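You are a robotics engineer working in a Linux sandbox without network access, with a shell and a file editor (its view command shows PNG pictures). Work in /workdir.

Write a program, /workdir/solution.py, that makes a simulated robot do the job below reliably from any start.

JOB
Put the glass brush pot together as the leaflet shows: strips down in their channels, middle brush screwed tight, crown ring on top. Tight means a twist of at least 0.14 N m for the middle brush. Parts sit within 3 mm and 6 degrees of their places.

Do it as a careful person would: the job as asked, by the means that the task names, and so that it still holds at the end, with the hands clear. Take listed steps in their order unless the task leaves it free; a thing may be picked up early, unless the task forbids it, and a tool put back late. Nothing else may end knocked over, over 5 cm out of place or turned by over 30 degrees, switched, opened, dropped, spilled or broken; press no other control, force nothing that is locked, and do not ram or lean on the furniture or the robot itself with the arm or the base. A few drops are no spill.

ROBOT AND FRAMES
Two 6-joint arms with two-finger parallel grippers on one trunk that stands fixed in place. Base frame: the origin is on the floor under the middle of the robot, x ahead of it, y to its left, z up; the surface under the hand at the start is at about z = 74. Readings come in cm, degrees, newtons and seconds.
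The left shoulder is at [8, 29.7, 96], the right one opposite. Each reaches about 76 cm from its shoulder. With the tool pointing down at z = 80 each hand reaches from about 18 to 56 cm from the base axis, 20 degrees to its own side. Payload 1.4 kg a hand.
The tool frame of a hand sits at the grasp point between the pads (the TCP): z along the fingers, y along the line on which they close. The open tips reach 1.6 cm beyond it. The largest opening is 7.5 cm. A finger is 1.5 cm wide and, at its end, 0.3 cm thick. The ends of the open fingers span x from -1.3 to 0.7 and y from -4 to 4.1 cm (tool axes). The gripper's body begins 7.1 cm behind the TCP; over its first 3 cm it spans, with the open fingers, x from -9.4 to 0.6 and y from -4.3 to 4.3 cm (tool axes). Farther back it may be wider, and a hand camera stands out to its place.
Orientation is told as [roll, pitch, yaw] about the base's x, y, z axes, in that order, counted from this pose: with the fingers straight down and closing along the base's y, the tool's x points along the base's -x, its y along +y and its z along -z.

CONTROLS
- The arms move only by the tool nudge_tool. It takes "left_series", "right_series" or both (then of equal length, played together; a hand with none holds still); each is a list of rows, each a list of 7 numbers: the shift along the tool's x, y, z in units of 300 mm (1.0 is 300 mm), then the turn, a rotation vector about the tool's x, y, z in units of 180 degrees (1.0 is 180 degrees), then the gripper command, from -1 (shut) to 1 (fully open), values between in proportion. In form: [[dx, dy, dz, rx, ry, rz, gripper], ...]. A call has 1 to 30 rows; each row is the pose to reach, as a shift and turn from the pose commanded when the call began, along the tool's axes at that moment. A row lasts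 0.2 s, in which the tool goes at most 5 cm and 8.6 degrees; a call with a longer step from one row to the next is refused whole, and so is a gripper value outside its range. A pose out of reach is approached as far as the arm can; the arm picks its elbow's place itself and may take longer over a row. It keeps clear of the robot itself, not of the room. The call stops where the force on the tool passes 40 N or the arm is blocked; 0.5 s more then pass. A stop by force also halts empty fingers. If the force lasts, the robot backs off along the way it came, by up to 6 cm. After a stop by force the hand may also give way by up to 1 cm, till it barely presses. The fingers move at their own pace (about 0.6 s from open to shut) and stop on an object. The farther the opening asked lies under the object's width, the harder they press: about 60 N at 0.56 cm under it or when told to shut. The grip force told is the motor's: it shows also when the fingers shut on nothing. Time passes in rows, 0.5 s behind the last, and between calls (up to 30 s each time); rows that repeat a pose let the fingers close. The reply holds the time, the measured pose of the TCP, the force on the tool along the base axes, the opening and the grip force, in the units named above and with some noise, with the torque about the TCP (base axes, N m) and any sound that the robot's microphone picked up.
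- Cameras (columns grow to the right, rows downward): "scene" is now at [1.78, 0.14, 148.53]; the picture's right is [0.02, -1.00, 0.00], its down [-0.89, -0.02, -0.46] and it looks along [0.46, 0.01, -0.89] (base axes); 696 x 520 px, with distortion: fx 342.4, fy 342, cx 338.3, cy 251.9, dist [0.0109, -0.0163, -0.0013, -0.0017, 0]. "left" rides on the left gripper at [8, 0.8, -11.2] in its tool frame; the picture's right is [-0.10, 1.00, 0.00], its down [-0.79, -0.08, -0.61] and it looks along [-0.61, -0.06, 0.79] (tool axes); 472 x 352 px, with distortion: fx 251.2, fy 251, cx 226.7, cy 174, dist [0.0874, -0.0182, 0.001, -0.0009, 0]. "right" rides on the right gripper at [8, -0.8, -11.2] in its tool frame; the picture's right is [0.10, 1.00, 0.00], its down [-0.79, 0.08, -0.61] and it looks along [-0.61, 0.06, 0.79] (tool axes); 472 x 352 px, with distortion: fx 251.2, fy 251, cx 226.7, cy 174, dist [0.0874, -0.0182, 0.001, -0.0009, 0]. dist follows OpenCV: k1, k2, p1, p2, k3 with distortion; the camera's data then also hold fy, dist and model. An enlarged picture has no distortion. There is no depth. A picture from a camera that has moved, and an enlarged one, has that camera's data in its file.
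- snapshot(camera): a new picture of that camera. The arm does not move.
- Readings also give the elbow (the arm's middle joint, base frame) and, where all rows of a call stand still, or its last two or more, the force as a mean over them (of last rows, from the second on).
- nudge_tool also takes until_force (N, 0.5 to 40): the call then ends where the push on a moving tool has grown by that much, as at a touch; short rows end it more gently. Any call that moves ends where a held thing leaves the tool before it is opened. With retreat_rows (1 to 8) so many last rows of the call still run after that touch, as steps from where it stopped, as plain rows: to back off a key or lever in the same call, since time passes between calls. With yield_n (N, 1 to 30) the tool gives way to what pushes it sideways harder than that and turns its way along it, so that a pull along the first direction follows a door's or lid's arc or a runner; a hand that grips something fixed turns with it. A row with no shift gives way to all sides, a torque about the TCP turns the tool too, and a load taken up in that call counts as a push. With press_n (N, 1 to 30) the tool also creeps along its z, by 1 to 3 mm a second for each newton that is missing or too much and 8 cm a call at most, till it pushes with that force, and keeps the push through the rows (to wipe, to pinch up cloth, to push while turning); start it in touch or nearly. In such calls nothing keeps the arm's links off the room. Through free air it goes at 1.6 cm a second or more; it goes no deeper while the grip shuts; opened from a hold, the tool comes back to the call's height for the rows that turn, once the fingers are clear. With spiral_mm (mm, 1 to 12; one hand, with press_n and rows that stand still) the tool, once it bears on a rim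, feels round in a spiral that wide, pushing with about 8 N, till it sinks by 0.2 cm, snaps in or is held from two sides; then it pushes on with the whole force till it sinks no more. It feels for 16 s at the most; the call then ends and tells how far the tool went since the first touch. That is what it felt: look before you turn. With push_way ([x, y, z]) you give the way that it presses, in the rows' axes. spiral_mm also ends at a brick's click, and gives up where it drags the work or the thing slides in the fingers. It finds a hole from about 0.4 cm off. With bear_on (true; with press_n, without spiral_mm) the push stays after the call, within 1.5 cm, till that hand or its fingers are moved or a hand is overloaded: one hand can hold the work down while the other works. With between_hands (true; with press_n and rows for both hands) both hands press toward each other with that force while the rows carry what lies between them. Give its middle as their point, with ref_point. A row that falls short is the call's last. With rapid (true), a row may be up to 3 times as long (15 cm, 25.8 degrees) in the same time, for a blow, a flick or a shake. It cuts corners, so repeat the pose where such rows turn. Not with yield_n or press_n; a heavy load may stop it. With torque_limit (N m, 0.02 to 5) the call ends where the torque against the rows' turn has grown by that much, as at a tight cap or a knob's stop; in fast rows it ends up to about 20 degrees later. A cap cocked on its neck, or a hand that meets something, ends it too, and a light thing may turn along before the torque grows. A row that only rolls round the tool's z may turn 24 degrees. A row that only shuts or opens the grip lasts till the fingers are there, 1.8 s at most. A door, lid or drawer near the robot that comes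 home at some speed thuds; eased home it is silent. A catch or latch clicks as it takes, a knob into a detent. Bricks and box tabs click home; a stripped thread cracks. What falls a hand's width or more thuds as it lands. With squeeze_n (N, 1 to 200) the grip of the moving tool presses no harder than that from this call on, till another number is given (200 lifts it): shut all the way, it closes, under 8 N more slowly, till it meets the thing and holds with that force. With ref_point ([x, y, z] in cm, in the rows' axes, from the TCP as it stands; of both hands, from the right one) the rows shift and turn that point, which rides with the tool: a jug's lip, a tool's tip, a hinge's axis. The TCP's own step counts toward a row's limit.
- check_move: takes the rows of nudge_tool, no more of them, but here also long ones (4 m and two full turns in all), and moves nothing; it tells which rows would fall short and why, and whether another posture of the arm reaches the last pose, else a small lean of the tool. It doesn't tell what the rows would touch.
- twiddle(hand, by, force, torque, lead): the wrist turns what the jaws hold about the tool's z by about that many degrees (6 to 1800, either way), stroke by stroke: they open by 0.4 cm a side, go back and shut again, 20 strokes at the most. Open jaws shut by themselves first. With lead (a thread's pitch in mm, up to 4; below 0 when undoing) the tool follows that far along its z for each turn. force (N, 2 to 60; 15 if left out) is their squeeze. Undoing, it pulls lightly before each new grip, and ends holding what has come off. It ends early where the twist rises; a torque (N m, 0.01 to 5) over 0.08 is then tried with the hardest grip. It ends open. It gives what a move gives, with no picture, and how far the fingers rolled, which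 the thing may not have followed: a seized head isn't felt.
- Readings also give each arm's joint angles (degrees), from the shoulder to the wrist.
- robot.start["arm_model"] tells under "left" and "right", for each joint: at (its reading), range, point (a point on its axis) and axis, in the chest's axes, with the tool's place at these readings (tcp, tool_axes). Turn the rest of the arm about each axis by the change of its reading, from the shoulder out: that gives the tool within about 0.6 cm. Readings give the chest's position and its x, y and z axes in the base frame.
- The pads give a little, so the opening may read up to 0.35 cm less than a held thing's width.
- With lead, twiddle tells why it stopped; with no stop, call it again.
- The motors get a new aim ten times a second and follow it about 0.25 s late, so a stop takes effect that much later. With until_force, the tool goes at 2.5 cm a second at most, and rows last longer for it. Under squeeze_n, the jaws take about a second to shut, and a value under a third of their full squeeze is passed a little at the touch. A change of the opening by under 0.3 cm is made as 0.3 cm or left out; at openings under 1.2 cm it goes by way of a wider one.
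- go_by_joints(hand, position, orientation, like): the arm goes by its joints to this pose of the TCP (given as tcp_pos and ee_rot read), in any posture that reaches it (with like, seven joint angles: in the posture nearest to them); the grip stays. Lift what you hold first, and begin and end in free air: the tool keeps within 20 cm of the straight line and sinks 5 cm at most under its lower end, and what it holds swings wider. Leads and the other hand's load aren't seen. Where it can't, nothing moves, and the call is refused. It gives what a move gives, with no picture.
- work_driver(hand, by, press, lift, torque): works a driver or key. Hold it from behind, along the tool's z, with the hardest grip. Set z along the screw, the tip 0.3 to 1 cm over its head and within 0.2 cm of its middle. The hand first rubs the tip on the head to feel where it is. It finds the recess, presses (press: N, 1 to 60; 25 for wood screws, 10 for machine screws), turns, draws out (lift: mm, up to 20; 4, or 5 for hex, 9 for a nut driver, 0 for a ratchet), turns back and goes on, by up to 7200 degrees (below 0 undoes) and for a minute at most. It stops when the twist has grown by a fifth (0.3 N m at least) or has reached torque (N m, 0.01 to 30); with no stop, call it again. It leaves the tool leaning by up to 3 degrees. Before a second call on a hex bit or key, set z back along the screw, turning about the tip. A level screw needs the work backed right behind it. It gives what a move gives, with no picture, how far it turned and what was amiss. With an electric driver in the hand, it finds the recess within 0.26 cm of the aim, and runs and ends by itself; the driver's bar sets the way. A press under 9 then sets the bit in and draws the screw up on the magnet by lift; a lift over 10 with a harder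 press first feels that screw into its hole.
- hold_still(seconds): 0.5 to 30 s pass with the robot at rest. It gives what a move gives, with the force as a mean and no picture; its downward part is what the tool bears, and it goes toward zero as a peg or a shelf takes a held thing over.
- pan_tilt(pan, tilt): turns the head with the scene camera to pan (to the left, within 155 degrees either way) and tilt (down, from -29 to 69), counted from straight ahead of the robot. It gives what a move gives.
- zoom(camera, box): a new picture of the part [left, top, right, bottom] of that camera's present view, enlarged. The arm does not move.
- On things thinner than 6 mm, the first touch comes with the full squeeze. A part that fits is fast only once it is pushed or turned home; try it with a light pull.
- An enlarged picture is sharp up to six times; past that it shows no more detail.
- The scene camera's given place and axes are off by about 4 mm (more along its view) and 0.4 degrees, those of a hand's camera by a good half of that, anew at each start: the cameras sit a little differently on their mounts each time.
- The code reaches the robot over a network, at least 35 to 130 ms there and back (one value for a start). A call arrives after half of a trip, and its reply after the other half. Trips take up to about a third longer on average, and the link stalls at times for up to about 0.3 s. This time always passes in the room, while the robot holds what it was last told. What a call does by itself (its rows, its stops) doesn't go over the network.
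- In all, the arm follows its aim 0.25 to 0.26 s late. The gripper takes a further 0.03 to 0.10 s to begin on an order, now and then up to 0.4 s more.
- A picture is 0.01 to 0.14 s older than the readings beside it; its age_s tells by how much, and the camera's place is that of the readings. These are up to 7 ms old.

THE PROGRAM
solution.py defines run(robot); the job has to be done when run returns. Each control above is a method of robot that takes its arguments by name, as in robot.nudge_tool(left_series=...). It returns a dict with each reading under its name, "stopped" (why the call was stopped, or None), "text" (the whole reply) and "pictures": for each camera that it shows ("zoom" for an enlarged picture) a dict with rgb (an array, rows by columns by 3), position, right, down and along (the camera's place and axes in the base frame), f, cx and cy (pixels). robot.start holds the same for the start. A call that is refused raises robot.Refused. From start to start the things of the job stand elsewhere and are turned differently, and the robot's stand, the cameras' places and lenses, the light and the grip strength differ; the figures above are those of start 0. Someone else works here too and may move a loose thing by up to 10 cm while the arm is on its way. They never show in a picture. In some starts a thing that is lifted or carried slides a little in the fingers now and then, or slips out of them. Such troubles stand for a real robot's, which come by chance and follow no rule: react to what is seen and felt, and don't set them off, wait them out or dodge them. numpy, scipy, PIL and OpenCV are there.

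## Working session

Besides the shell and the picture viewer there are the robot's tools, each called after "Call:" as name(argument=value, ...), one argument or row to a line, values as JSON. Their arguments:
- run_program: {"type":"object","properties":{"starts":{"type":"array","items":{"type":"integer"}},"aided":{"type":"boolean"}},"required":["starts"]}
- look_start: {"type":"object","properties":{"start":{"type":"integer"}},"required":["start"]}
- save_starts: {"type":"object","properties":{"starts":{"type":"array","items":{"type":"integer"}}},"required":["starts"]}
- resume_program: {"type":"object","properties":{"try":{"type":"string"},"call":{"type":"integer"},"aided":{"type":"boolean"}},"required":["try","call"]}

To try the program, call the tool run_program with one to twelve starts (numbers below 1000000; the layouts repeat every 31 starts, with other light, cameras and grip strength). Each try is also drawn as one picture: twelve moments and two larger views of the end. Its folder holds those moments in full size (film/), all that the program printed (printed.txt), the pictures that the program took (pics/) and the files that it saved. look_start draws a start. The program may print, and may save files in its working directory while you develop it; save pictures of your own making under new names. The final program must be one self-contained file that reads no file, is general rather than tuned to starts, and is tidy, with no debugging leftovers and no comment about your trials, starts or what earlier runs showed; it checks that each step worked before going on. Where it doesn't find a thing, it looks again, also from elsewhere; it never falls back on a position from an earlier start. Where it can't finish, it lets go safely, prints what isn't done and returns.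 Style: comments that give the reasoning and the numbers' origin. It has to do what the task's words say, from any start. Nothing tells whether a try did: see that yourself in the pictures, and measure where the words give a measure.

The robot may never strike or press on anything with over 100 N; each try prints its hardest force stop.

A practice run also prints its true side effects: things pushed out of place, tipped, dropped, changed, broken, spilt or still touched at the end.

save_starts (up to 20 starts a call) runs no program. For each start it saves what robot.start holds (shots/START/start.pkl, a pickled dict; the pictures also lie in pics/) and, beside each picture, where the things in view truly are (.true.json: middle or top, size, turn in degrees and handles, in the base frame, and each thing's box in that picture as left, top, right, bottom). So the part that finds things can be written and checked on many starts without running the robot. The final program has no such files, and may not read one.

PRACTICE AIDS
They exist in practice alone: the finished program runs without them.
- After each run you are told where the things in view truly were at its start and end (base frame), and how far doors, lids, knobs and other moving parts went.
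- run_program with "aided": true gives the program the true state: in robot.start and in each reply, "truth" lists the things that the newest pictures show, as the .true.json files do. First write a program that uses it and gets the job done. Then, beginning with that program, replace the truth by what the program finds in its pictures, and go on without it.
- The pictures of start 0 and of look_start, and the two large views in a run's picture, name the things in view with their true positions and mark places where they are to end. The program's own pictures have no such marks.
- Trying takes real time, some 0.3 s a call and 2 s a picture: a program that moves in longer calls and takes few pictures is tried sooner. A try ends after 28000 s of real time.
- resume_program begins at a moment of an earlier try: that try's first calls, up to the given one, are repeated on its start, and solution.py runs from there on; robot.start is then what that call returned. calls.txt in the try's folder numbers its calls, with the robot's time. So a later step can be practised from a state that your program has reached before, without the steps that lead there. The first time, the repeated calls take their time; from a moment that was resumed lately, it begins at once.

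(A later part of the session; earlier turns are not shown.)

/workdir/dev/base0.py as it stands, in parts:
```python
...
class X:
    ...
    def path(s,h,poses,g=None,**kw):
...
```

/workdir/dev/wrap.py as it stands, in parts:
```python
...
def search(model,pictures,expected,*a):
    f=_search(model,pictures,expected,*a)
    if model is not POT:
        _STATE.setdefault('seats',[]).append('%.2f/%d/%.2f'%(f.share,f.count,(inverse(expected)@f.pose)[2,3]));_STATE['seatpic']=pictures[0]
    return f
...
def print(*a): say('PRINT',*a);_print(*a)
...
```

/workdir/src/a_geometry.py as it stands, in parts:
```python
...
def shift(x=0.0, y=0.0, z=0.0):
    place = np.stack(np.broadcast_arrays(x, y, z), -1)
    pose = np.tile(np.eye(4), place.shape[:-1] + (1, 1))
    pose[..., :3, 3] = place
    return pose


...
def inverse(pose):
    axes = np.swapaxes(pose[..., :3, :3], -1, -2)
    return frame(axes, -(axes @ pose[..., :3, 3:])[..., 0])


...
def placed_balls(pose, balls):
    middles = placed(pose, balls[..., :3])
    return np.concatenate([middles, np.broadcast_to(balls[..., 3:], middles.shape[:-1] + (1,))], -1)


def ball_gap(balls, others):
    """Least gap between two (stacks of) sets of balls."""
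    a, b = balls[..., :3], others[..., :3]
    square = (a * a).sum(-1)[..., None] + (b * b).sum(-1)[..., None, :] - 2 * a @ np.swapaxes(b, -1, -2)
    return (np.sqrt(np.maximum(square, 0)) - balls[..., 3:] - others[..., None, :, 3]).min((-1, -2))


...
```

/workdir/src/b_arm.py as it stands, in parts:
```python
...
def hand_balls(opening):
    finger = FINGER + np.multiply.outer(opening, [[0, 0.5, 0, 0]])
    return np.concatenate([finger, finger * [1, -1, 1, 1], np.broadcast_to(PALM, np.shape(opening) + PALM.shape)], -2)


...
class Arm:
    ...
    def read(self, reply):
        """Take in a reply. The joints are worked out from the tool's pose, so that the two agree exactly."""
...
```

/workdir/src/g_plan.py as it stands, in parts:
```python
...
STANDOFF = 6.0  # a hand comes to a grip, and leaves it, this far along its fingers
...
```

View /workdir/view/a.png

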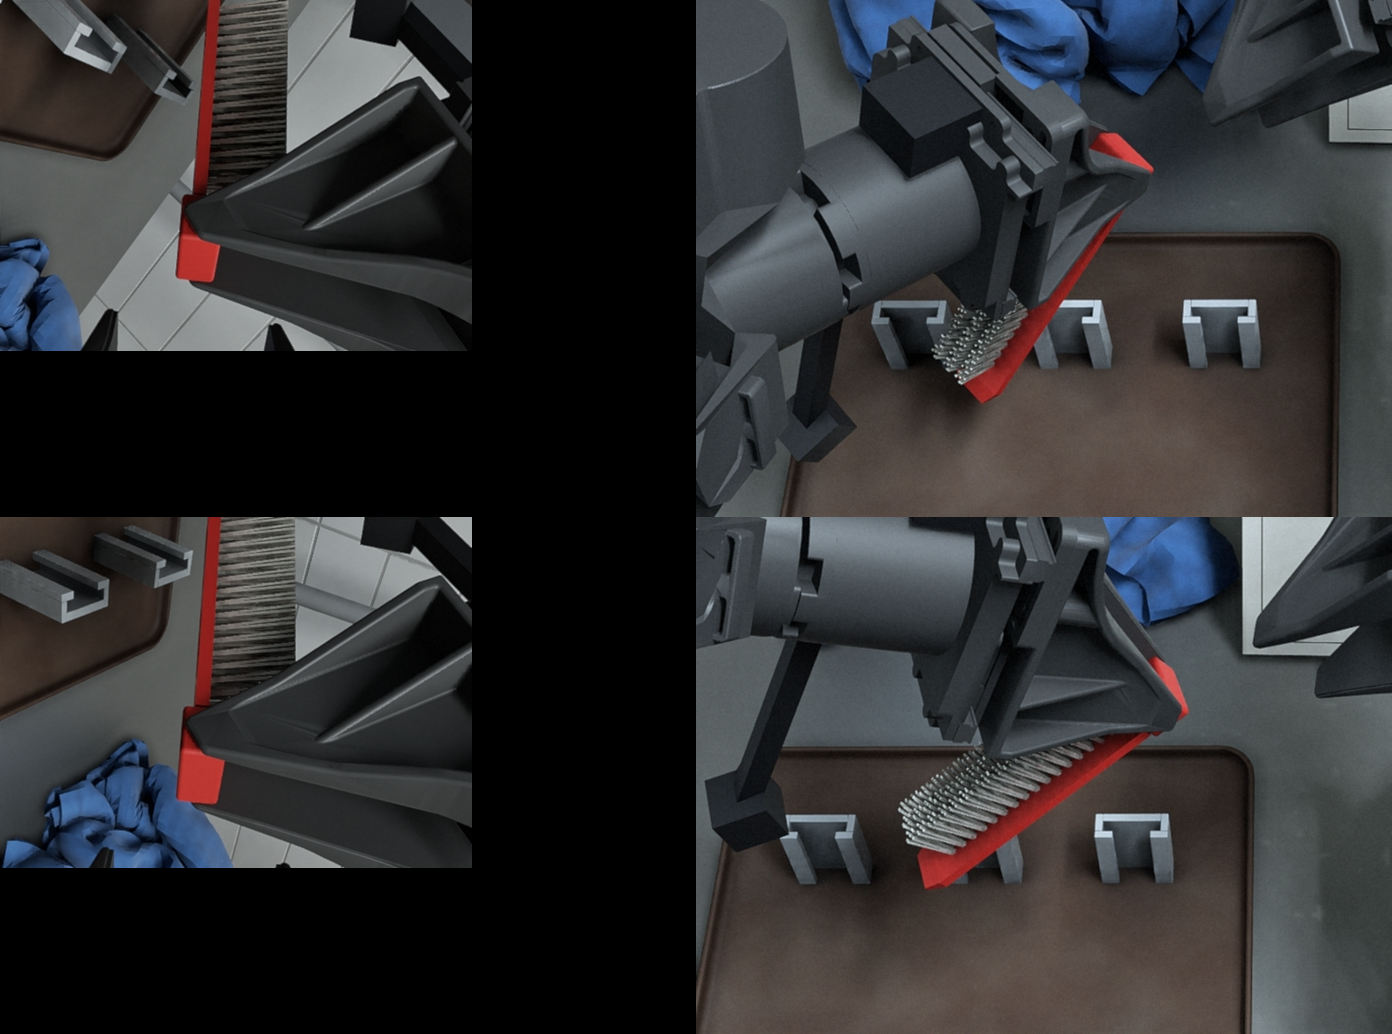

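```bash
cd /workdir && cat > dev/t_hand.py <<'EOF'
from dev.lib import *
import re,os
rows=[]
for d in sorted(glob.glob('/workdir/runs/02*_start*')+glob.glob('/workdir/runs/01[6-9]_start*')):
    name=os.path.basename(d)
    if not os.path.exists(d+'/log.pkl'): continue
    tr=open(d+'/trace.txt').read().split('\n')
    for e in log(name):
        if e['kind']!='take': continue
        giver=[a for a in e['arms'] if a['part']]
        if not giver: continue
        g=giver[0];hold=e['hold']
        # outcome
        i=next(i for i,l in enumerate(tr) if l.startswith('[%d '%e['n']) and 'TAKE' in l)
        w=float(re.search(r' w([\d.]+)',tr[i]).group(1))
        out=next(l for l in tr[i+1:] if ' gap ' in l or 'Setback' in l)
        reach=[l for l in tr[i+1:i+8] if 'reach' in l][:2]
        o=shift(z=-np.array([0,2.0,STANDOFF]))
        given=placed_balls(inverse(g['grasp'])@o,hand_balls(np.full(3,g['gap']+2.0)))
        given0=placed_balls(inverse(g['grasp'])@o,hand_balls(np.full(3,g['gap'])))
        coming=placed_balls(hold@o,hand_balls(np.full(3,w+2.4)))
        coming0=placed_balls(hold@o,hand_balls(np.full(3,w)))
        gap=min(ball_gap(given[0],coming).min(),ball_gap(given,coming[0]).min())
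        gap0=min(ball_gap(given0[0],coming).min(),ball_gap(given0[0],coming0[0]).min())
        gi=inverse(g['grasp'])
        rows.append((gap0,gap,name,e['n'],'giver w%.1f z%.1f'%(g['gap'],gi[2,3]),'taker w%.1f z%.1f'%(w,hold[2,3]),out.split(']',1)[1][:60],[r.split('misses')[1] for r in reach[1:]]))
rows.sort(key=lambda r:r[0])
print(len(rows))
for r in rows[:30]: print('%.2f %.2f'%r[:2],*r[2:])
print([r[2:4]+(round(r[0],2),r[6]) for r in rows if 'Setback' in r[6]])
EOF
./py dev/t_hand.py; grep -n "def hand_balls" -A28 src/b_arm.py src/*.py | head -60
```

```text
src/b_arm.py:37:def hand_balls(opening):
src/b_arm.py-38-    finger = FINGER + np.multiply.outer(opening, [[0, 0.5, 0, 0]])
src/b_arm.py-39-    return np.concatenate([finger, finger * [1, -1, 1, 1], np.broadcast_to(PALM, np.shape(opening) + PALM.shape)], -2)
src/b_arm.py-40-
src/b_arm.py-41-
src/b_arm.py-42-def own_gap(balls):
src/b_arm.py-43-    """Gap between an arm's hand and its upper arm and elbow, whose balls are a centimetre too big there."""
src/b_arm.py-44-    return ball_gap(balls[..., :6, :], balls[..., 11:, :]) + 1
src/b_arm.py-45-
src/b_arm.py-46-
src/b_arm.py-47-def link_poses(joints):
src/b_arm.py-48-    """Upper arm, forearm, wrist and tool in the frame of the arm's foot."""
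src/b_arm.py-49-    q = np.moveaxis(joints, -1, 0)
src/b_arm.py-50-    upper = spin(Z, q[0]) @ shift(x=2.0) @ spin(Y, q[1])
src/b_arm.py-51-    fore = upper @ shift(z=UPPER_ARM) @ spin(Y, q[2])
src/b_arm.py-52-    wrist = fore @ shift(*FOREARM) @ spin(Y, q[3])
src/b_arm.py-53-    tool = wrist @ shift(z=-WRIST_DROP) @ spin(X, q[4]) @ spin(Z, q[5]) @ TOOL_DOWN @ shift(*TCP_FROM_WRIST)
src/b_arm.py-54-    return upper, fore, wrist, tool
src/b_arm.py-55-
src/b_arm.py-56-
src/b_arm.py-57-def joints_for(tool):
src/b_arm.py-58-    """Inverse of link_poses, elbow up (the only posture that the ranges allow); NaN out of reach."""
src/b_arm.py-59-    x, y, z = np.moveaxis(tool[..., :3, 3] - tool[..., :3, :3] @ TCP_FROM_WRIST, -1, 0)
src/b_arm.py-60-    swing = np.arctan2(y, x)
src/b_arm.py-61-    rest = spin(Z, -np.degrees(swing)) @ tool @ TOOL_DOWN
src/b_arm.py-62-    # The hand's pitch is told from -240 to 120 degrees, which is where the joints can take it.
src/b_arm.py-63-    pitch = (np.arctan2(rest[..., 0, 2], rest[..., 2, 2]) + 4.2) % (2 * np.pi) - 4.2
src/b_arm.py-64-    lean = np.arcsin(np.clip(-rest[..., 1, 2], -1, 1))
src/b_arm.py-65-    roll = np.arctan2(rest[..., 1, 0], rest[..., 1, 1])
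--
src/b_arm.py:37:def hand_balls(opening):
src/b_arm.py-38-    finger = FINGER + np.multiply.outer(opening, [[0, 0.5, 0, 0]])
src/b_arm.py-39-    return np.concatenate([finger, finger * [1, -1, 1, 1], np.broadcast_to(PALM, np.shape(opening) + PALM.shape)], -2)
src/b_arm.py-40-
src/b_arm.py-41-
src/b_arm.py-42-def own_gap(balls):
src/b_arm.py-43-    """Gap between an arm's hand and its upper arm and elbow, whose balls are a centimetre too big there."""
src/b_arm.py-44-    return ball_gap(balls[..., :6, :], balls[..., 11:, :]) + 1
src/b_arm.py-45-
src/b_arm.py-46-
src/b_arm.py-47-def link_poses(joints):
src/b_arm.py-48-    """Upper arm, forearm, wrist and tool in the frame of the arm's foot."""
src/b_arm.py-49-    q = np.moveaxis(joints, -1, 0)
src/b_arm.py-50-    upper = spin(Z, q[0]) @ shift(x=2.0) @ spin(Y, q[1])
src/b_arm.py-51-    fore = upper @ shift(z=UPPER_ARM) @ spin(Y, q[2])
src/b_arm.py-52-    wrist = fore @ shift(*FOREARM) @ spin(Y, q[3])
src/b_arm.py-53-    tool = wrist @ shift(z=-WRIST_DROP) @ spin(X, q[4]) @ spin(Z, q[5]) @ TOOL_DOWN @ shift(*TCP_FROM_WRIST)
src/b_arm.py-54-    return upper, fore, wrist, tool
src/b_arm.py-55-
src/b_arm.py-56-
src/b_arm.py-57-def joints_for(tool):
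src/b_arm.py-58-    """Inverse of link_poses, elbow up (the only posture that the ranges allow); NaN out of reach."""
src/b_arm.py-59-    x, y, z = np.moveaxis(tool[..., :3, 3] - tool[..., :3, :3] @ TCP_FROM_WRIST, -1, 0)
src/b_arm.py-60-    swing = np.arctan2(y, x)
src/b_arm.py-61-    rest = spin(Z, -np.degrees(swing)) @ tool @ TOOL_DOWN
src/b_arm.py-62-    # The hand's pitch is told from -240 to 120 degrees, which is where the joints can take it.
src/b_arm.py-63-    pitch = (np.arctan2(rest[..., 0, 2], rest[..., 2, 2]) + 4.2) % (2 * np.pi) - 4.2
src/b_arm.py-64-    lean = np.arcsin(np.clip(-rest[..., 1, 2], -1, 1))
src/b_arm.py-65-    roll = np.arctan2(rest[..., 1, 0], rest[..., 1, 1])Traceback (most recent call last):
  File "/workdir/dev/t_hand.py", line 26, in <module>
    rows.append((gap0,gap,name,e['n'],'giver w%.1f z%.1f'%(g['gap'],gi[2,3]),'taker w%.1f z%.1f'%(w,hold[2,3]),out.split(']',1)[1][:60],[r.split('misses')[1] for r in reach[1:]]))
                                                                                                                                         ~~~~~~~~~~~~~~~~~^^^
IndexError: list index out of range
```

```bash
cd /workdir && sed -i "s/r.split('misses')\[1\]/r.split('misses')[-1]/" dev/t_hand.py && ./py dev/t_hand.py; sed -n 1,36p src/b_arm.py; cat src/d_parts.py
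```

```text
321
-0.46 0.58 023_start94 408 giver w1.2 z12.4 taker w2.4 z13.1  PRINT Setback: the fingers closed to 1.2 cm on something 2. [' [0.54, 0.31, 0.28, 0.27]']
-0.37 0.69 023_start94 385 giver w1.2 z12.5 taker w2.4 z13.3  PRINT Setback: the fingers closed to 0.4 cm on something 2. [' [0.61, 0.47, 0.42, 0.37, 0.33, 0.29]']
-0.22 0.53 022_start75 408 giver w2.3 z11.7 taker w1.3 z13.0    gap 1.20 [' [0.28, 0.19]']
-0.20 0.61 023_start106 399 giver w2.3 z11.5 taker w1.3 z13.0  PRINT Setback: the fingers closed to 0.0 cm on something 1. [' [1.17, 0.58, 0.5, 0.37, 0.32, 0.32]']
-0.19 0.62 022_start75 369 giver w2.3 z11.5 taker w1.3 z13.0  PRINT Setback: the fingers closed to 0.0 cm on something 1. [' [0.64, 0.39, 0.29, 0.24, 0.25, 0.23]']
-0.13 0.60 022_start75 391 giver w2.3 z11.7 taker w1.3 z13.0  PRINT Setback: the fingers closed to 0.0 cm on something 1. [' [0.76, 0.3]']
-0.12 0.55 023_start106 420 giver w2.3 z11.8 taker w1.3 z13.0  PRINT Setback: the fingers closed to 0.0 cm on something 1. [' [0.93, 0.6, 0.38, 0.23, 0.17, 0.16]']
-0.01 0.68 023_start106 441 giver w2.3 z11.7 taker w1.3 z13.0  PRINT Setback: the fingers closed to 0.0 cm on something 1. [' [1.14, 0.63, 0.45, 0.46, 0.43, 0.42]']
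0.05 0.75 020_start50 372 giver w2.9 z8.7 taker w2.4 z13.1    gap 2.30 [' []']
0.16 0.82 020_start19 323 giver w2.9 z8.7 taker w2.4 z12.8    gap 2.30 [' []']
0.41 1.04 017_start2 286 giver w2.9 z8.6 taker w2.4 z12.8    gap 2.32 ['[293 t448 r1201 c115]   reach right 2 calls, off [-0.03 -0.02 -0.05] 0.18 F [-1.  -1.4  1.2]']
0.64 0.64 016_start6 246 giver w2.3 z9.2 taker w2.4 z13.1    gap 2.30 ['[255 t408 r875 c92]   reach right 3 calls, off [ 0.07 -0.01 -0.11] 0.30 F [-1.2 -1.6 -0.1]']
0.77 0.76 017_start1 233 giver w1.2 z11.3 taker w3.1 z8.9    gap 2.91 ['[241 t361 r1003 c101]   reach right 2 calls, off [ 0.07 -0.05  0.09] 0.45 F [ 1.6  0.5 -1.8]']
0.85 0.83 018_start1 320 giver w1.3 z12.4 taker w3.1 z8.9    gap 2.91 [' [0.24]']
0.86 0.58 018_start11 274 giver w1.2 z13.0 taker w2.4 z9.3    gap 2.30 [' []']
1.01 1.76 022_start63 369 giver w2.3 z8.7 taker w1.3 z13.0    gap 1.21 [' [0.24]']
1.02 1.77 019_start37 189 giver w2.3 z8.7 taker w1.3 z13.0    gap 1.20 [' [0.41]']
1.20 1.72 023_start95 295 giver w2.9 z8.3 taker w2.4 z12.8    gap 2.31 [' [0.25, 0.2]']
1.20 1.38 017_start16 348 giver w2.9 z5.9 taker w2.4 z12.6    gap 2.30 ['[355 t548 r1456 c140]   reach right 1 calls, off [ 0.05 -0.08 -0.1 ] 0.42 F [-1.  -2.6  2.8]']
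1.28 1.28 016_start6 153 giver w2.3 z9.5 taker w2.4 z12.8    gap 2.32 ['[161 t260 r562 c72]   reach right 3 calls, off [-0.01  0.12 -0.01] 0.34 F [-0.8 -0.8  1.6]']
1.32 1.32 017_start6 154 giver w2.3 z8.7 taker w2.4 z12.8    gap 2.32 ['[160 t266 r763 c81]   reach right 1 calls, off [ 0.18 -0.06  0.02] 0.12 F [ 1.1  0.  -0.5]']
1.34 1.34 016_start0 249 giver w2.3 z9.5 taker w2.4 z13.0    gap 2.34 ['[255 t370 r849 c88]   reach right 2 calls, off [ 0.05 -0.   -0.01] 0.23 F [-4.5 -3.4 -0.5]']
1.44 1.47 017_start0 165 giver w1.2 z14.4 taker w3.1 z8.9    gap 2.99 ['[170 t263 r738 c80]   reach right 1 calls, off [-0.03 -0.09  0.06] 0.21 F [-1.  -3.9 -1.1]']
1.50 1.98 019_start33 144 giver w2.3 z9.3 taker w1.3 z12.6    gap 1.22 [' [0.24]']
1.51 2.17 020_start19 169 giver w2.3 z8.5 taker w1.3 z12.8    gap 1.22 [' [0.26, 0.31]']
1.51 2.18 020_start50 197 giver w2.3 z8.5 taker w1.3 z12.8    gap 1.22 [' [0.32]']
1.51 2.18 023_start107 277 giver w2.3 z8.5 taker w1.3 z12.8    gap 1.20 [' []']
1.51 2.18 016_start14 83 giver w2.3 z8.5 taker w1.3 z12.8    gap 1.20 ['[90 t136 r310 c44]   reach right 2 calls, off [-0.01  0.   -0.05] 0.22 F [-1.3 -2.3  0.4]']
1.51 2.18 019_start45 147 giver w2.3 z8.5 taker w1.3 z12.8    gap 1.20 [' []']
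1.52 1.79 022_start63 346 giver w1.2 z13.3 taker w3.1 z3.1    gap 2.90 [' []']
[('023_start94', 408, np.float64(-0.46), ' PRINT Setback: the fingers closed to 1.2 cm on something 2.'), ('023_start94', 385, np.float64(-0.37), ' PRINT Setback: the fingers closed to 0.4 cm on something 2.'), ('023_start106', 399, np.float64(-0.2), ' PRINT Setback: the fingers closed to 0.0 cm on something 1.'), ('022_start75', 369, np.float64(-0.19), ' PRINT Setback: the fingers closed to 0.0 cm on something 1.'), ('022_start75', 391, np.float64(-0.13), ' PRINT Setback: the fingers closed to 0.0 cm on something 1.'), ('023_start106', 420, np.float64(-0.12), ' PRINT Setback: the fingers closed to 0.0 cm on something 1.'), ('023_start106', 441, np.float64(-0.01), ' PRINT Setback: the fingers closed to 0.0 cm on something 1.'), ('019_start37', 302, np.float64(1.77), ' PRINT Setback: the right arm is held back.'), ('021_start48', 208, np.float64(3.3), ' PRINT Setback: the way is out of reach.'), ('021_start32', 223, np.float64(3.5), " PRINT Setback: the strip isn't where it was."), ('021_start32', 233, np.float64(3.5), ' PRINT Setback: the right arm is held back.'), ('021_start40', 355, np.float64(3.6), ' PRINT Setback: the right arm is held back.'), ('022_start63', 335, np.float64(5.35), ' PRINT Setback: the strip has slid in the fingers.'), ('023_start94', 374, np.float64(5.35), ' PRINT Setback: the strip has slid in the fingers.'), ('022_start68', 377, np.float64(7.64), ' PRINT Setback: the strip has slid in the fingers.'), ('019_start18', 285, np.float64(8.81), ' PRINT Setback: the right arm is held back.'), ('023_start111', 316, np.float64(9.17), ' PRINT Setback: the strip has slid in the fingers.')]

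# ---------------------------------------------------------------- the arms

# Link lengths and joint ranges are those of robot.start["arm_model"], with both arms' angles
# counted the same way round and zero where the upper arm stands upright and the tool points down.
UPPER_ARM, FOREARM, WRIST_DROP = 26.4, (24.5, 0.0, 6.0), 7.4
TOOL_DOWN = np.diag([-1.0, 1.0, -1.0, 1.0])
TCP_FROM_WRIST = np.array([4.4, 0.0, 16.63])
JOINT_LOW = np.array([-100.0, -88.0, -88.0, -178.0, -88.0, -118.0])
JOINT_HIGH = np.array([100.0, 118.0, 85.0, -2.0, 88.0, 118.0])
REACH_PER_DEGREE = np.array([1.0, 0.9, 0.7, 0.5, 0.45, 0.25])  # cm that each joint moves the hand at most
OPEN = 7.5       # largest opening
PLAY = 0.13      # the first joint truly lags its reading by about this much, either way
FINGERTIP = 1.6  # how far the tips reach beyond the TCP

# The hand as balls, in tool axes, measured on side views of it. A finger is a triangular plate
# with its straight edge at x = 0.65, 0.3 thick at the tip and 2.4 at its root; y counts from its pad.
FINGER = np.vstack([
    beads((0.4, 0.2, 1.35), (-0.3, 0.2, 1.35), 0.25, 3),
    beads((0.4, 0.25, 0.85), (-0.8, 0.25, 0.85), 0.28, 4),
    beads((0.35, 0.3, 0.2), (-1.4, 0.3, 0.2), 0.33, 4),
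    beads((0.3, 0.35, -0.55), (-2.1, 0.35, -0.55), 0.4, 4),
    beads((0.2, 0.45, -1.4), (-2.8, 0.45, -1.4), 0.5, 4),
    beads((0.0, 0.7, -2.6), (-3.7, 0.7, -2.6), 0.75, 4),
    beads((-0.3, 1.0, -4.1), (-5.2, 1.0, -4.1), 1.05, 4),
    beads((-0.5, 1.25, -6.3), (-8.5, 1.25, -6.3), 1.4, 5)])
PALM = np.vstack([beads((-0.7, y, -8.3), (-8.3, y, -8.3), 1.55, 4) for y in (-3.0, 0.0, 3.0)] + [
    beads((-4.4, 0, -12.0), (-4.4, 0, -16.0), 3.2, 2),
    beads((-0.5, 0, -12.2), (6.0, 0, -12.2), 1.0, 5),  # the camera's stalk
    [(8.5, 0, -12.2, 2.4), (-8.5, 0, -10.2, 1.8)]])
# Upper arm, forearm and wrist, each in its own frame.
LINKS = (beads((0, 0, 5), (0, 0, UPPER_ARM), 4.8, 4),
         beads((5, 0, 6), (22, 0, 6), 4.2, 4),
         np.array([(0, 0, 0, 4.6), (4.5, 0, -2.5, 4.0), (5.5, 0, -7.4, 4.4)]))



# ---------------------------------------------------------------- the things, measured on enlarged pictures

ALL_ROUND = spin(Z, np.arange(0, 360, 10))


def flat_outline(eye, points, normals):
    """Outline of a level face, from its edge points and the directions out of the face."""
    outward = unit(np.cross(np.cross(normals, UP), points - eye))
    return points, outward * np.sign((outward * normals).sum(1))[:, None]


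def circle(radius, z, angles):
    """Edge points of a level circle; a radius below zero makes it a hole's edge."""
    around = spin(Z, angles)[:, :3, 0]
    return around * abs(radius) + z * UP, around * np.sign(radius)


class Pot:
    """Origin in the middle of the rim, x toward one of the six channels."""
    RIM = TABLE + 13.0
    SLOT = 6.75    # radius of a channel's slot, which is 0.5 deep and 2.5 wide
    FLOOR = -11.2  # on which strips and brush come to stand
    POST = 3.3     # top of the post
    KNOB = 4.2     # top of the middle brush, once it is in
    grain = 0.09
    blocks = [tube(6.2, 7.8, -13, 0), tube(-8.8, 8.8, -13, FLOOR), tube(-0.6, 0.6, FLOOR, POST)]

    def __init__(self):
        edges = [circle(7.8, 0, np.arange(0, 60, 3.0)), circle(-7.4, 0, np.linspace(15, 45, 10))]
        # Half a channel's top face, as (from, to, outward, points): the slot's back and side,
        # the lip's two faces and end, and the channel's outer side.
        for start, end, normal, count in [
                ((7.0, 0.15), (7.0, 1.05), (-1, 0), 4), ((6.68, 1.25), (6.9, 1.25), (0, -1), 2),
                ((6.2, 0.98), (6.2, 1.42), (-1, 0), 3), ((6.5, 0.95), (6.5, 1.12), (1, 0), 2),
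                ((6.37, 0.8), (6.37, 0.8), (0, -1), 1), ((6.35, 1.56), (7.05, 1.56), (0, 1), 4)]:
            points = np.c_[np.linspace(start, end, count), np.zeros(count)]
            normals = np.tile((*normal, 0), (count, 1))
            edges += [(points * (1, side, 1), normals * (1, side, 1)) for side in (1, -1)]
        six = spin(Z, np.arange(0, 360, 60))
        self.edges = [placed(six, np.vstack(column)).reshape(-1, 3) for column in zip(*edges)]
        self.rim = circle(7.8, 0, np.arange(0, 360, 30))[0]
        self.corners = tube(0, 7.8, self.FLOOR, 0).corners()

    def outline(self, eye):
        return [(lit_teal, *flat_outline(eye, *self.edges))]


class Grips:
    """Ways to hold a part: the tool's poses in the part's frame, the widths held, and what speaks against each.

    A pinch is (frame, width, cost): the fingers close along the frame's y, and lean about it.
    """

    def __init__(self, part, pinches, leans):
        # The fingertips, whose middle is at x = -0.1, pass the pinched spot by 0.7 or, where that is too deep, 0.35.
        poses, widths, costs = map(np.array, zip(*[
            (spot @ spin(Y, lean) @ TOOL_DOWN @ spin(Z, flip) @ shift(0.1, 0, past - FINGERTIP), width, cost + more)
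            for spot, width, cost in pinches for lean in leans for flip in (0, 180)
            for past, more in ((0.7, 0), (0.35, 1))]))
        shut, wide = (room(part.blocks, placed_balls(poses, hand_balls(widths + more)), -np.inf) for more in (0.3, 2.0))
        # The open fingers arrive up to 0.4 off, and mustn't then come down on the part itself.
        free = (shut > 0) & (wide > 0.35)
        self.poses, self.widths, self.costs = poses[free], widths[free], (costs + 4 * np.maximum(0.6 - wide, 0))[free]

    @cached_property
    def partners(self):
        """Which two grips two hands can have at once, roughly: every fifth ball stands for the hand."""
        hands = placed_balls(self.poses, hand_balls(self.widths + 2.4)[:, ::5]).astype(np.float32)
        return np.array([ball_gap(hand, hands) > 2.2 for hand in hands])


def rolled_pinches(blocks, z, rolls, cost):
    """Pinches across the blocks at that z, with the hand rolled against their faces.

    One pad then meets an edge, and the other finger's tip a face. The deeper and narrower, the surer.
    """
    section = np.vstack([np.stack(np.meshgrid(*np.linspace(block.low, block.high, 21).T[:2], [z]), -1).reshape(-1, 3)
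                         for block in blocks])
    for roll in rolls:
        x, y, _ = placed(spin(Z, -roll), section).T
        edge = max(x[y.argmin()], x[y.argmax()])
        for depth in (0.3, 0.9):
            met = y[x > edge - depth - 0.7]
            middle, width = (met.min() + met.max()) / 2, np.ptp(met)
            yield spin(Z, roll) @ shift(edge - depth, middle, z), width, cost + width - 2 * depth


class Part:
    """A thing that is searched for and may be gripped.

    Shape and looks:
      blocks, balls  its shape as an obstacle, and as a load
      skins          its colours
      rests          the attitudes that it may be found in
      strides        how far a search for it steps (cm and rad, along its own axes)
      faint          a likeness under this (square cm) is no sign of it
      clear          the share of its outline that a clear view bears out
    Putting it in:
      seats          its places in the pot's frame
      entry, drop    how far above a seat it meets the pot, and may be let go
      capture        how far aside (x, y) it may be and is still led in by its chamfers
      astray         so far aside, it has gone past its place
      watched_from   the elevations from which it is best seen going in
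      leeway, proud  the spread in which it is looked for in a seat, and how far it may stand out
    """
    count = 1
    floor = TABLE + 0.2  # between the bare table and a tray's floor
    headings = (0, 360)
    grain = 0.09             # how closely its outline follows the model's
    twins = ()               # other poses, in its own frame, in which it looks much the same
    turns = np.eye(4)[None]  # turns about its z that make no difference

    def __init__(self):
        self.corners = np.vstack([block.corners() for block in self.blocks])
        self.corners = self.corners[ConvexHull(self.corners).vertices]
        self.middle = (self.corners.min(0) + self.corners.max(0)) / 2

    def apart(self, pose, other):
        """By how many cm two poses of the part differ, at the corner where it is most."""
        corners = self.corners * ((0, 0, 1) if len(self.turns) > 1 else 1)
        return length(placed(pose, corners) - placed(other, corners)).max()


class Strip(Part):
    """Origin at the blade's tip, z toward the head, x along the bristles."""
    name, count = "strip", 6
    BLADE = Block((-0.2, -1.2, 0), (0.2, 1.2, 11.4))
    HEAD = Block((-0.52, -1.17, 11.38), (0.74, 1.17, 13.0))
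    BRISTLES = Block((0.25, -0.95, 1.7), (2.9, 0.95, 10.1))
    blocks = [BLADE, HEAD, BRISTLES]
    balls = np.vstack([beads((0, y, 0.5), (0, y, 10.5), 0.5, 9) for y in (-0.7, 0.7)] + [
        beads((0.15, -0.5, 12.2), (0.15, 0.5, 12.2), 0.85, 2), beads((1.8, 0, 2.7), (1.8, 0, 9.1), 1.2, 5)])
    # On either edge, on its bristles or its back, propped up half way between, or upright.
    rests = np.concatenate([spin(Y, 90) @ spin(Z, [0, 0, 0, 90, 90, 90, 270, 270, 270, 180, 45, 135, 225, 315]),
                            spin(Y, 20) @ spin(Z, [0, 90, 180, 270])])
    strides = np.array([0.3, 0.3, 1.2, 0.07, 0.07, 0.3])
    twins = [shift(z=13.0) @ spin(X, 180), spin(Z, 90), spin(Z, -90)]
    seats = spin(Z, np.arange(0, 360, 60)) @ shift(Pot.SLOT, 0, Pot.FLOOR) @ spin(Z, 180)
    # The blade's tip is tapered to 0.18 by 1.7; half of what that leaves in the slot is kept in reserve.
    entry, drop, capture, astray = -Pot.FLOOR, 6.0, (0.08, 0.18), (0.42, 1.3)
    leeway, proud = spread((0.05, 0.05, 1.5), 0.3), 0.25  # the task allows 0.3
    faint, clear, watched_from = 3.0, 0.9, (25, 50)

    def __init__(self):
        super().__init__()
        tip = Block((-0.09, -0.85, 0), (0.09, 0.85, 0.01)).corners()[::2]
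        self.solids = [Solid(np.vstack([tip, Block((-0.2, -1.2, 0.8), (0.2, 1.2, 11.4)).corners()])),
                       Solid(self.HEAD.corners())]
        self.tufts = Solid(np.vstack([Block((0.21, -0.75, 1.7), (0.3, 0.75, 10.1)).corners()[[0, 1, 4, 5]],
                                      Block((2.8, -1.15, 1.5), (2.9, 1.15, 10.2)).corners()]))
        self.skins = [Skin(redness, [self.BLADE, self.HEAD], 0.95, screen=self.BRISTLES),
                      Skin(bristliness, [self.BRISTLES], 1.4, worth=0.5, screen=self.BLADE)]
        # By the head, either way; else by the blade's edges, or by its back and the bristles' ends.
        pinches = [(shift(0.11, 0, 12.25) @ spin(Z, 90), 1.3, 0.0), (shift(0.11, 0, 12.25), 2.4, 0.0)]
        for z in (9.0, 6.0, 3.0):
            pinches += [(shift(z=z), 2.4, 1.0), (shift(1.35, 0, z) @ spin(Z, 90), 3.1, 2.0)]
        self.grips = Grips(self, pinches, np.arange(-180, 180, 15))
        # Far out, a hand has to slant outward, and so can't close squarely on a strip that lies across its way.
        rolls = [roll for roll in np.arange(0, 360, 7.5) if roll % 90]
        pinches = [*rolled_pinches([self.HEAD], 12.25, rolls, 0.0),
                   *rolled_pinches([self.BLADE], 0.25, [roll for roll in rolls if 30 <= roll % 180 <= 150], 1.0)]
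        for z in (8.5, 3.5):
            pinches += rolled_pinches([self.BLADE, self.BRISTLES], z, rolls, 0.0)
        self.rough_grips = Grips(self, pinches, np.arange(45, 136, 15))

    def squared(self, grip, gap):
        """A rough grip once the fingers have rolled the strip flat to their pads; their gap tells which way."""
        axis = Y if 1.6 < gap < 2.5 else X
        spot, closing = placed(grip, [(0, 0, 1.0)])[0], grip[:3, Y]
        squared = turn_onto(closing, np.eye(3)[axis] * np.sign(closing[axis]), spot) @ grip
        squared[axis, 3] = 1.35 if gap > 2.5 else 0.0
        return squared

    def outline(self, eye):
        return [(redness, *joint_outline(eye, self.solids, [self.tufts]))]


class Brush(Part):
    """Origin at the mouth of its bore, z toward the knob."""
    name, turns = "middle brush", ALL_ROUND
    KNOB, STEM, BRISTLES = tube(-1.52, 1.52, 12.4, 15.4), tube(-1.15, 1.15, 0, 12.4), tube(-2.52, 2.52, 0.7, 11.3)
    blocks = [KNOB, STEM, BRISTLES]
    balls = np.vstack([beads((0, 0, 2.5), (0, 0, 9.7), 2.6, 4), [(0, 0, 1.0, 1.1), (0, 0, 13.9, 1.7)]])
    rests = spin(Y, [90, 90, 0])
    strides = np.array([0.5, 0.5, 0.7, 0.12, 0.12, 0.0])
    THREAD = 0.4  # it comes to rest this far above its seat, and is screwed the rest of the way
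    seats = ALL_ROUND @ shift(z=Pot.FLOOR)
    entry, drop, capture, astray = Pot.POST - Pot.FLOOR, 4.0, (0.15, 0.15), (1.1, 1.1)
    leeway, proud = spread((0.05, 0.05, 1.0), 0.2), 2 * THREAD
    faint, clear, grain, watched_from = 12.0, 0.6, 0.25, (5, 30)

    def __init__(self):
        super().__init__()
        self.knob, self.stem, self.bristles = (Solid(block.corners()) for block in self.blocks)
        self.skins = [Skin(yellowness, [self.KNOB], 1.0, worth=3.0), Skin(blackness, [self.BRISTLES], 1.6)]
        knob, leans = [(shift(z=14.0), 3.0, 0.0)], np.arange(0, 136, 15)
        self.knob_grips = Grips(self, knob, leans)
        # Where the knob is out of reach, its stiff bristles will do.
        self.grips = Grips(self, knob + [(shift(z=z), 5.0, 6.0) for z in (9.5, 6.0, 3.0)], leans)

    def outline(self, eye):
        return [(yellowness, *joint_outline(eye, [self.knob], [self.bristles, self.stem])),
                (bushiness, *joint_outline(eye, [self.stem, self.bristles], [self.knob]))]


class Ring(Part):
    """Origin in the middle of its top face."""
    name, turns = "crown ring", ALL_ROUND
    blocks = [tube(5.4, 8.3, -3.1, 0)]
    balls = np.c_[circle(6.85, -1.55, np.arange(0, 360, 15))[0], np.full(24, 1.6)]
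    rests = np.eye(4)[None]
    floor = TABLE + 0.4
    strides = np.array([1.5, 1.5, 0.0, 0.0, 0.0, 0.0])
    seats = ALL_ROUND @ shift(z=2.25)  # on the strips' heads
    entry, drop, capture, astray = 2.6, 0.0, (0.15, 0.15), (0.6, 0.6)
    leeway, proud = spread((0.3, 0.3, 0.6), (3, 3, 1)), 0.5
    faint, clear, watched_from = 25.0, 0.8, (25, 50)

    def __init__(self):
        super().__init__()
        # Its section as (radius, z): up the skirt, over the top with its two chamfers, and into the hole.
        section = np.array([(8.27, -3.07), (8.34, -0.33), (8.09, 0), (5.69, 0), (5.49, -0.45)])
        faces = np.vstack([(0, -1), unit(np.diff(section, axis=0)[:, ::-1] * (1, -1)), (0, -1)])
        self.edges = [placed(spin(Z, np.arange(0, 360, 3)), np.insert(rows, Y, 0, 1)).reshape(-1, 3)
                      for rows in (section, faces[:-1], faces[1:])]
        self.skins = [Skin(whiteness, [tube(5.6, 8.1, -0.01, 0)], 1.2),
                      Skin(whiteness, [tube(3.5, 5.0, -0.31, -0.3), tube(8.7, 9.5, -0.31, -0.3)], 1.5, worth=-0.7)]
        # By its wall. Far out a hand has to lean a lot, and its inner finger then bears on a chord, off the tip.
        pinches = [(shift(6.85, 0, -0.9) @ spin(Z, 90) @ spin(Y, lean), 2.9, 0.0) for lean in range(-30, 31, 10)]
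        pinches += [(shift(6.8, -0.5 * np.sign(lean), -0.9) @ spin(Z, 90) @ spin(Y, lean), 3.0, 2.0)
                    for lean in (-50, -40, 40, 50)]
        self.grips = Grips(self, pinches, [0])

    def outline(self, eye):
        points, before, after = self.edges
        on = ((eye - points) * before).sum(1) * ((eye - points) * after).sum(1) < 0
        outward = unit(np.cross(np.cross(points, UP), points - eye))
        outward *= np.sign((outward * (before + after)).sum(1))[:, None]
        return [(brightness, points[on], outward[on])]


class Tray(Part):
    """Origin on the table under its middle; y is its longer way, on which the fittings stand."""
    rests = np.eye(4)[None]
    headings = (-115, -65)  # a tray faces the robot, more or less
    strides = np.array([2.0, 2.0, 0.0, 0.0, 0.0, 0.1])

    def __init__(self, fittings):
        floor = Block((-12, -14, 0), (12, 14, 0.4))
        rims = [Block((-12, y - 0.3, 0), (12, y + 0.3, 0.9)) for y in (-13.7, 13.7)]
        rims += [Block((x - 0.3, -14, 0), (x + 0.3, 14, 0.9)) for x in (-11.7, 11.7)]
        self.blocks = [floor] + rims + fittings
        self.fittings = fittings
        super().__init__()
        self.rim = Solid(Block((-12, -14, 0.2), (12, 14, 0.7)).corners(), 0.6)
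        self.skins = [Skin(brownness, [Block((-12, -14, 0.5), (12, 14, 0.51))], 2.0),
                      Skin(bristliness, fittings, 1.2, worth=3.0)]

    def outline(self, eye):
        return [(brownness, *self.rim.outline(eye))]


class Leaflet(Part):
    """A white board that leans back; origin in the middle of its foot, y away from the reader."""
    LEAN = spin(X, -27.5)
    blocks = [Block((-21, 0, 0), (21, 0.5, 29.7)).at(LEAN)]
    rests = np.eye(4)[None]
    headings = (-130, -50)
    strides = np.array([3.0, 3.0, 0.0, 0.0, 0.0, 0.1])

    def __init__(self):
        super().__init__()
        beside = [Block((-21, 0, -3), (21, 0.01, -0.5)), Block((-24, 0, 0), (-21.5, 0.01, 15)),
                  Block((21.5, 0, 0), (24, 0.01, 15))]
        self.skins = [Skin(whiteness, self.blocks, 2.0),
                      Skin(whiteness, [block.at(self.LEAN) for block in beside], 2.0, worth=-1.0)]


POT, STRIP, BRUSH, RING, LEAFLET = Pot(), Strip(), Brush(), Ring(), Leaflet()
# One tray has three pairs of holders for strips, the other a peg for the middle brush.
STRIP_TRAY = Tray([Block((x - 1.6, y - 0.6, 0.4), (x + 1.6, y + 0.6, 4.4))
                   for x in (-6.9, 0, 6.9) for y in (-3.7, 7.8)])
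RING_TRAY = Tray([Block((-6.5, -9.9, 0.4), (-5.5, -8.9, 5.4))])
```

```bash
cd /workdir && cat src/a_geometry.py && sed -n 60,184p src/b_arm.py
```

```text
"""Put the glass brush pot together: six strips, the middle brush, the crown ring.

The arms are soft and their readings are off by degrees, while a strip has half a millimetre
of play in its channel. So everything rests on sight: models of the parts are fitted to the
edges in enlarged pictures, the pot serves as the target on which cameras and arms are
calibrated, and each part is lined up over its place with two cameras at once.

The file builds up from geometry, the arms and vision to the parts' models, the Rig (moving),
the Surveyor (finding), the Planner (choosing grips) and the Job (the leaflet's steps).

Lengths are in cm and angles in degrees, poses are 4 x 4 matrices in the base frame, and a
twist is a small change of a pose along its own axes: three shifts (cm), three turns (rad).
"""
from functools import cached_property

import cv2
import numpy as np
from scipy.linalg import block_diag
from scipy.optimize import least_squares, linear_sum_assignment
from scipy.sparse.csgraph import dijkstra
from scipy.spatial import ConvexHull
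from scipy.spatial.transform import Rotation

X, Y, Z = 0, 1, 2
UP = np.array([0.0, 0.0, 1.0])
TABLE = 74.0  # height of its top, as the task gives it


class Setback(Exception):
    """A step went wrong in a way that a fresh look and another attempt may mend."""


class Impasse(Exception):
    """More attempts would be of no use."""


# ---------------------------------------------------------------- poses (all work on stacks)

def shift(x=0.0, y=0.0, z=0.0):
    place = np.stack(np.broadcast_arrays(x, y, z), -1)
    pose = np.tile(np.eye(4), place.shape[:-1] + (1, 1))
    pose[..., :3, 3] = place
    return pose


def spin(axis, degrees):
    angle = np.radians(degrees)
    pose = np.tile(np.eye(4), np.shape(angle) + (1, 1))
    i, j = (axis + 1) % 3, (axis + 2) % 3
    pose[..., i, i] = pose[..., j, j] = np.cos(angle)
    pose[..., j, i] = np.sin(angle)
    pose[..., i, j] = -np.sin(angle)
    return pose


def frame(axes, place):
    pose = shift(*np.moveaxis(np.asarray(place, float), -1, 0))
    pose[..., :3, :3] = axes
    return pose


def inverse(pose):
    axes = np.swapaxes(pose[..., :3, :3], -1, -2)
    return frame(axes, -(axes @ pose[..., :3, 3:])[..., 0])


def placed(pose, points):
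    """The n x 3 points as each pose of the stack carries them."""
    return np.asarray(points) @ np.swapaxes(pose[..., :3, :3], -1, -2) + pose[..., None, :3, 3]


def from_twist(twist):
    return frame(Rotation.from_rotvec(twist[..., 3:].reshape(-1, 3)).as_matrix().reshape(twist.shape[:-1] + (3, 3)),
                 twist[..., :3])


def to_twist(pose):
    return np.concatenate([pose[..., :3, 3], Rotation.from_matrix(pose[..., :3, :3]).as_rotvec()], -1)


def between(a, b, shares):
    """Poses on the straight way from a to b."""
    return a @ from_twist(np.multiply.outer(shares, to_twist(inverse(a) @ b)))


def distance(a, b):
    """How far two poses are apart, in cm and in degrees."""
    step = inverse(a) @ b
    cosine = (np.trace(step[..., :3, :3], axis1=-2, axis2=-1) - 1) / 2
    return length(step[..., :3, 3]), np.degrees(np.arccos(np.clip(cosine, -1, 1)))


def turn_onto(direction, target, point):
    """The least turn about a point that takes one direction onto another."""
    turn = Rotation.align_vectors([target], [direction])[0].as_matrix()
    return frame(turn, point - turn @ point)


def length(vectors):
    return np.linalg.norm(vectors, axis=-1)


def unit(vectors):
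    return vectors / np.maximum(length(vectors), 1e-9)[..., None]


def spread(cm, degrees):
    """Covariance of a twist from its standard deviations (one number or one per axis each)."""
    return np.diag(np.r_[np.broadcast_to(cm, 3), np.radians(np.broadcast_to(degrees, 3))] ** 2)


def carried(covariance, pose):
    """A twist's covariance, told along the axes of a frame in which its own frame has this pose."""
    adjoint = np.zeros((6, 6))
    adjoint[:3, :3] = adjoint[3:, 3:] = pose[:3, :3]
    adjoint[:3, 3:] = np.cross(pose[:3, 3], pose[:3, :3].T).T
    return adjoint @ covariance @ adjoint.T


def beads(start, end, radius, count):
    """A row of equal balls (x, y, z, radius): the stuff that moving bodies are modelled of."""
    return np.c_[np.linspace(start, end, count), np.full(count, radius)]


def placed_balls(pose, balls):
    middles = placed(pose, balls[..., :3])
    return np.concatenate([middles, np.broadcast_to(balls[..., 3:], middles.shape[:-1] + (1,))], -1)


def ball_gap(balls, others):
    """Least gap between two (stacks of) sets of balls."""
    a, b = balls[..., :3], others[..., :3]
    square = (a * a).sum(-1)[..., None] + (b * b).sum(-1)[..., None, :] - 2 * a @ np.swapaxes(b, -1, -2)
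    return (np.sqrt(np.maximum(square, 0)) - balls[..., 3:] - others[..., None, :, 3]).min((-1, -2))


class Block:
    """A box between two corners; if turned, the tube that it sweeps about z, with x as the radius."""

    def __init__(self, low, high, turned=False, pose=np.eye(4)):
        self.low, self.high, self.turned, self.pose = np.array(low, float), np.array(high, float), turned, pose

    def at(self, pose):
        return Block(self.low, self.high, self.turned, pose @ self.pose)

    def corners(self):
        if self.turned:
            own = placed(spin(Z, np.arange(0, 360, 15)), [(self.high[X], 0, z) for z in (self.low[Z], self.high[Z])])
        else:
            own = np.stack(np.meshgrid(*zip(self.low, self.high)), -1)
        return placed(self.pose, own.reshape(-1, 3))

    def gap(self, points):
        """Distance from the surface, below zero inside."""
        x, y, z = np.moveaxis((points - self.pose[:3, 3]) @ self.pose[:3, :3], -1, 0)
        axes = ((X, np.sqrt(x * x + y * y)), (Z, z)) if self.turned else ((X, x), (Y, y), (Z, z))
        beyond = [np.maximum(self.low[axis] - value, value - self.high[axis]) for axis, value in axes]
        return np.sqrt(sum(np.maximum(b, 0) ** 2 for b in beyond)) + np.minimum(np.maximum.reduce(beyond), 0)

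    def hides(self, points, sights):
        """Does the box lie on the way from the points along their sight lines?"""
        sights = np.where(abs(sights) < 1e-6, 1e-6, sights)
        near, far = (self.low - points) / sights, (self.high - points) / sights
        return np.maximum(np.minimum(near, far).max(-1), 0) < np.maximum(near, far).min(-1)

    def patches(self, spacing):
        """Bits of the surface: their middles, and their normals with the area as length."""
        size, found = self.high - self.low, []
        counts = np.maximum(np.round(size / spacing), 1).astype(int)
        ticks = [low + (np.arange(n) + 0.5) * span / n for low, span, n in zip(self.low, size, counts)]
        for axis in (X, Z) if self.turned else (X, Y, Z):
            for sign, level in ((-1, self.low[axis]), (1, self.high[axis])):
                grid = np.stack(np.meshgrid(*ticks[:axis], [level], *ticks[axis + 1:]), -1).reshape(-1, 3)
                for point in grid:
                    area = sign * np.eye(3)[axis] * np.prod(np.delete(size / counts, axis))
                    if not self.turned:
                        found.append((point, area))
                    elif point[X] > 0:
                        count = max(6, round(2 * np.pi * point[X] / spacing))
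                        turns = spin(Z, np.arange(count) * 360 / count)[:, :3, :3]
                        found += zip(turns @ point, turns @ area * 2 * np.pi * point[X] / count)
        points, areas = map(np.array, zip(*found))
        return placed(self.pose, points), areas @ self.pose[:3, :3].T


def tube(inner, outer, bottom, top):
    """A solid cylinder has inner = -outer."""
    return Block((inner, -0.5, bottom), (outer, 0.5, top), turned=True)


def room(blocks, balls, floor=TABLE):
    """Least gap between (a stack of) sets of balls and the blocks or the table."""
    middles = balls[..., :3].astype(np.float32)
    gaps = middles[..., 2] - floor
    for block in blocks:
        gaps = np.minimum(gaps, block.gap(middles))
    return (gaps - balls[..., 3]).min(-1)
    swing = np.arctan2(y, x)
    rest = spin(Z, -np.degrees(swing)) @ tool @ TOOL_DOWN
    # The hand's pitch is told from -240 to 120 degrees, which is where the joints can take it.
    pitch = (np.arctan2(rest[..., 0, 2], rest[..., 2, 2]) + 4.2) % (2 * np.pi) - 4.2
    lean = np.arcsin(np.clip(-rest[..., 1, 2], -1, 1))
    roll = np.arctan2(rest[..., 1, 0], rest[..., 1, 1])
    out = np.hypot(x, y) - 2.0 + WRIST_DROP * np.sin(pitch)
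    up = z + WRIST_DROP * np.cos(pitch)
    forearm = length(FOREARM)
    cosine = (out ** 2 + up ** 2 - UPPER_ARM ** 2 - forearm ** 2) / (2 * UPPER_ARM * forearm)
    bend = np.arccos(np.where(abs(cosine) < 1, cosine, np.nan))
    shoulder = np.arctan2(out, up) - np.arctan2(forearm * np.sin(bend), UPPER_ARM + forearm * cosine)
    elbow = bend - np.arctan2(FOREARM[0], FOREARM[2])
    return np.degrees(np.stack([swing, shoulder, elbow, pitch - shoulder - elbow, lean, roll], -1))


def joint_room(joints):
    """Degrees left to the nearest end of a range; the stretched elbow (-76) counts as one."""
    left = np.minimum(joints - JOINT_LOW, JOINT_HIGH - joints).min(-1)
    return np.nan_to_num(np.minimum(left, (joints[..., 2] + 76) / 3), nan=-90.0)


class Arm:
    """One arm: what it reads, what it was told, and where it truly is."""

    # What calibration solves for, with the sizes that the robot's description lets one expect:
    # joint zeros, the camera's mount, the arm's foot, sag of the three lifting joints per cm of
    # lever, and the play in the first joint (the only one that gravity doesn't hold to one side).
    ERRORS = np.r_[0.8, 0.8, 1.0, 3.0, 3.0, 3.5, [0.25] * 3, [0.005] * 3, [0.45] * 3, 0.014, 0.014, 0.006,
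                   0.01, 0.01, 0.03, 0.08]

    def __init__(self, name, start):
        self.name = name
        self.side = 1 if name == "left" else -1
        self.foot = shift(6.0, 30.0 * self.side, 96.0)
        self.errors = np.zeros(len(self.ERRORS))
        self.sightings = []
        self.joints = None
        self.play = 0.0                 # -1 .. 1: the side of its play that the first joint lies on
        self.read(start)
        self.aim = self.joints.copy()   # the commanded joints; no reading tells them
        self.opening = OPEN             # commanded
        self.part = self.grasp = None   # the part held, and its pose in the tool's frame
        self.engaged = False            # the fingers are round something, or on their way to it
        self.mount = inverse(self.as_read(self.joints)) @ camera_pose(start["pictures"][name])

    @property
    def parked(self):
        """Swung outward and drawn in, the arm hides nothing of the table from the head.

        With a part, which might slip, it stays well over the table and leaves only the pot in view.
        """
        swing, *rest = (-4, 16, 0, -38, 0, 0) if self.part else (50, -15, 10, -20, 0, 0)
        return np.array([swing * self.side, *rest], float)

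    def read(self, reply):
        """Take in a reply. The joints are worked out from the tool's pose, so that the two agree exactly."""
        turn = Rotation.from_euler("xyz", reply[self.name + "_ee_rot"], degrees=True).as_matrix()
        joints = joints_for(inverse(self.foot) @ frame(turn, reply[self.name + "_tcp_pos"]) @ TOOL_DOWN)
        if self.joints is not None:
            self.play = np.clip(self.play + (joints[0] - self.joints[0]) / PLAY, -1, 1)
        self.joints = joints
        self.gap = reply[self.name + "_finger_gap"]

    def as_read(self, joints):
        """The tool's pose as the robot would tell it, and takes its commands."""
        return self.foot @ link_poses(joints)[3]

    def true_joints(self, joints, errors, play):
        """The joint angles once their zeros, sag and play are allowed for."""
        true = joints + errors[:6]
        # The levers of gravity; the hand's weight acts about 15 cm beyond the wrist.
        pitch = np.radians(np.cumsum(true[..., 1:4], -1))
        hand = -15 * np.sin(pitch[..., 2])
        fore = hand / 2 + FOREARM[0] * np.cos(pitch[..., 1])
        whole = fore + UPPER_ARM * np.sin(pitch[..., 0])
        true[..., 1:4] += errors[18:21] * np.stack([whole, fore, hand], -1)
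        true[..., 0] -= (PLAY + errors[21]) * play
        return true

    def links(self, joints, play=0.0, errors=None):
        """The true poses of upper arm, forearm, wrist and tool."""
        errors = self.errors if errors is None else errors
        foot = self.foot @ from_twist(errors[12:18])
        return [foot @ link for link in link_poses(self.true_joints(joints, errors, play))]

    @property
    def tool(self):
        return self.links(self.joints, self.play)[3]

    def camera(self, joints, play=0.0, errors=None):
        errors = self.errors if errors is None else errors
        return self.links(joints, play, errors)[3] @ self.mount @ from_twist(errors[6:12])

    def solve(self, tool, play=0.0):
        """The joint readings at which the tool truly has this pose."""
        true = joints_for(inverse(self.foot @ from_twist(self.errors[12:18])) @ tool)
        guess = true - self.errors[:6]
        return guess + true - self.true_joints(guess, self.errors, play)

    def balls(self, joints, opening=None, load=None):
        """The arm as balls; load is more balls in the tool's frame."""
        hand = hand_balls(self.gap if opening is None else opening)
        bodies = LINKS + (hand if load is None else np.vstack([hand, load]),)
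        return np.concatenate([placed_balls(*pair) for pair in zip(self.links(joints), bodies)], -2)

    @property
    def load(self):
        return None if self.part is None else placed_balls(self.grasp, self.part.balls)

    def calibrate(self, picture, pot, seen, covariance):
        """Take in one more sighting of the pot by the hand's camera, and solve for the errors anew."""
        # The floor is what this model of the arm leaves unexplained.
        weight = np.linalg.cholesky(np.linalg.inv(covariance + spread(0.05, 0.1))).T
        self.sightings.append((picture.joints, picture.play, inverse(picture.pose) @ seen, weight, pot))
        joints, plays, views, weights, pots = map(np.array, zip(*self.sightings))

        def misfit(scaled):
            miss = to_twist(inverse(pots) @ self.camera(joints, plays, scaled * self.ERRORS) @ views)
            miss = (weights @ miss[..., None])[..., 0]
            # Softened beyond three deviations, so that one false fit can't bend the whole.
            return np.r_[(miss / (1 + (length(miss)[:, None] / 6) ** 2) ** 0.25).ravel(), scaled]

        self.errors = least_squares(misfit, self.errors / self.ERRORS).x * self.ERRORS
```

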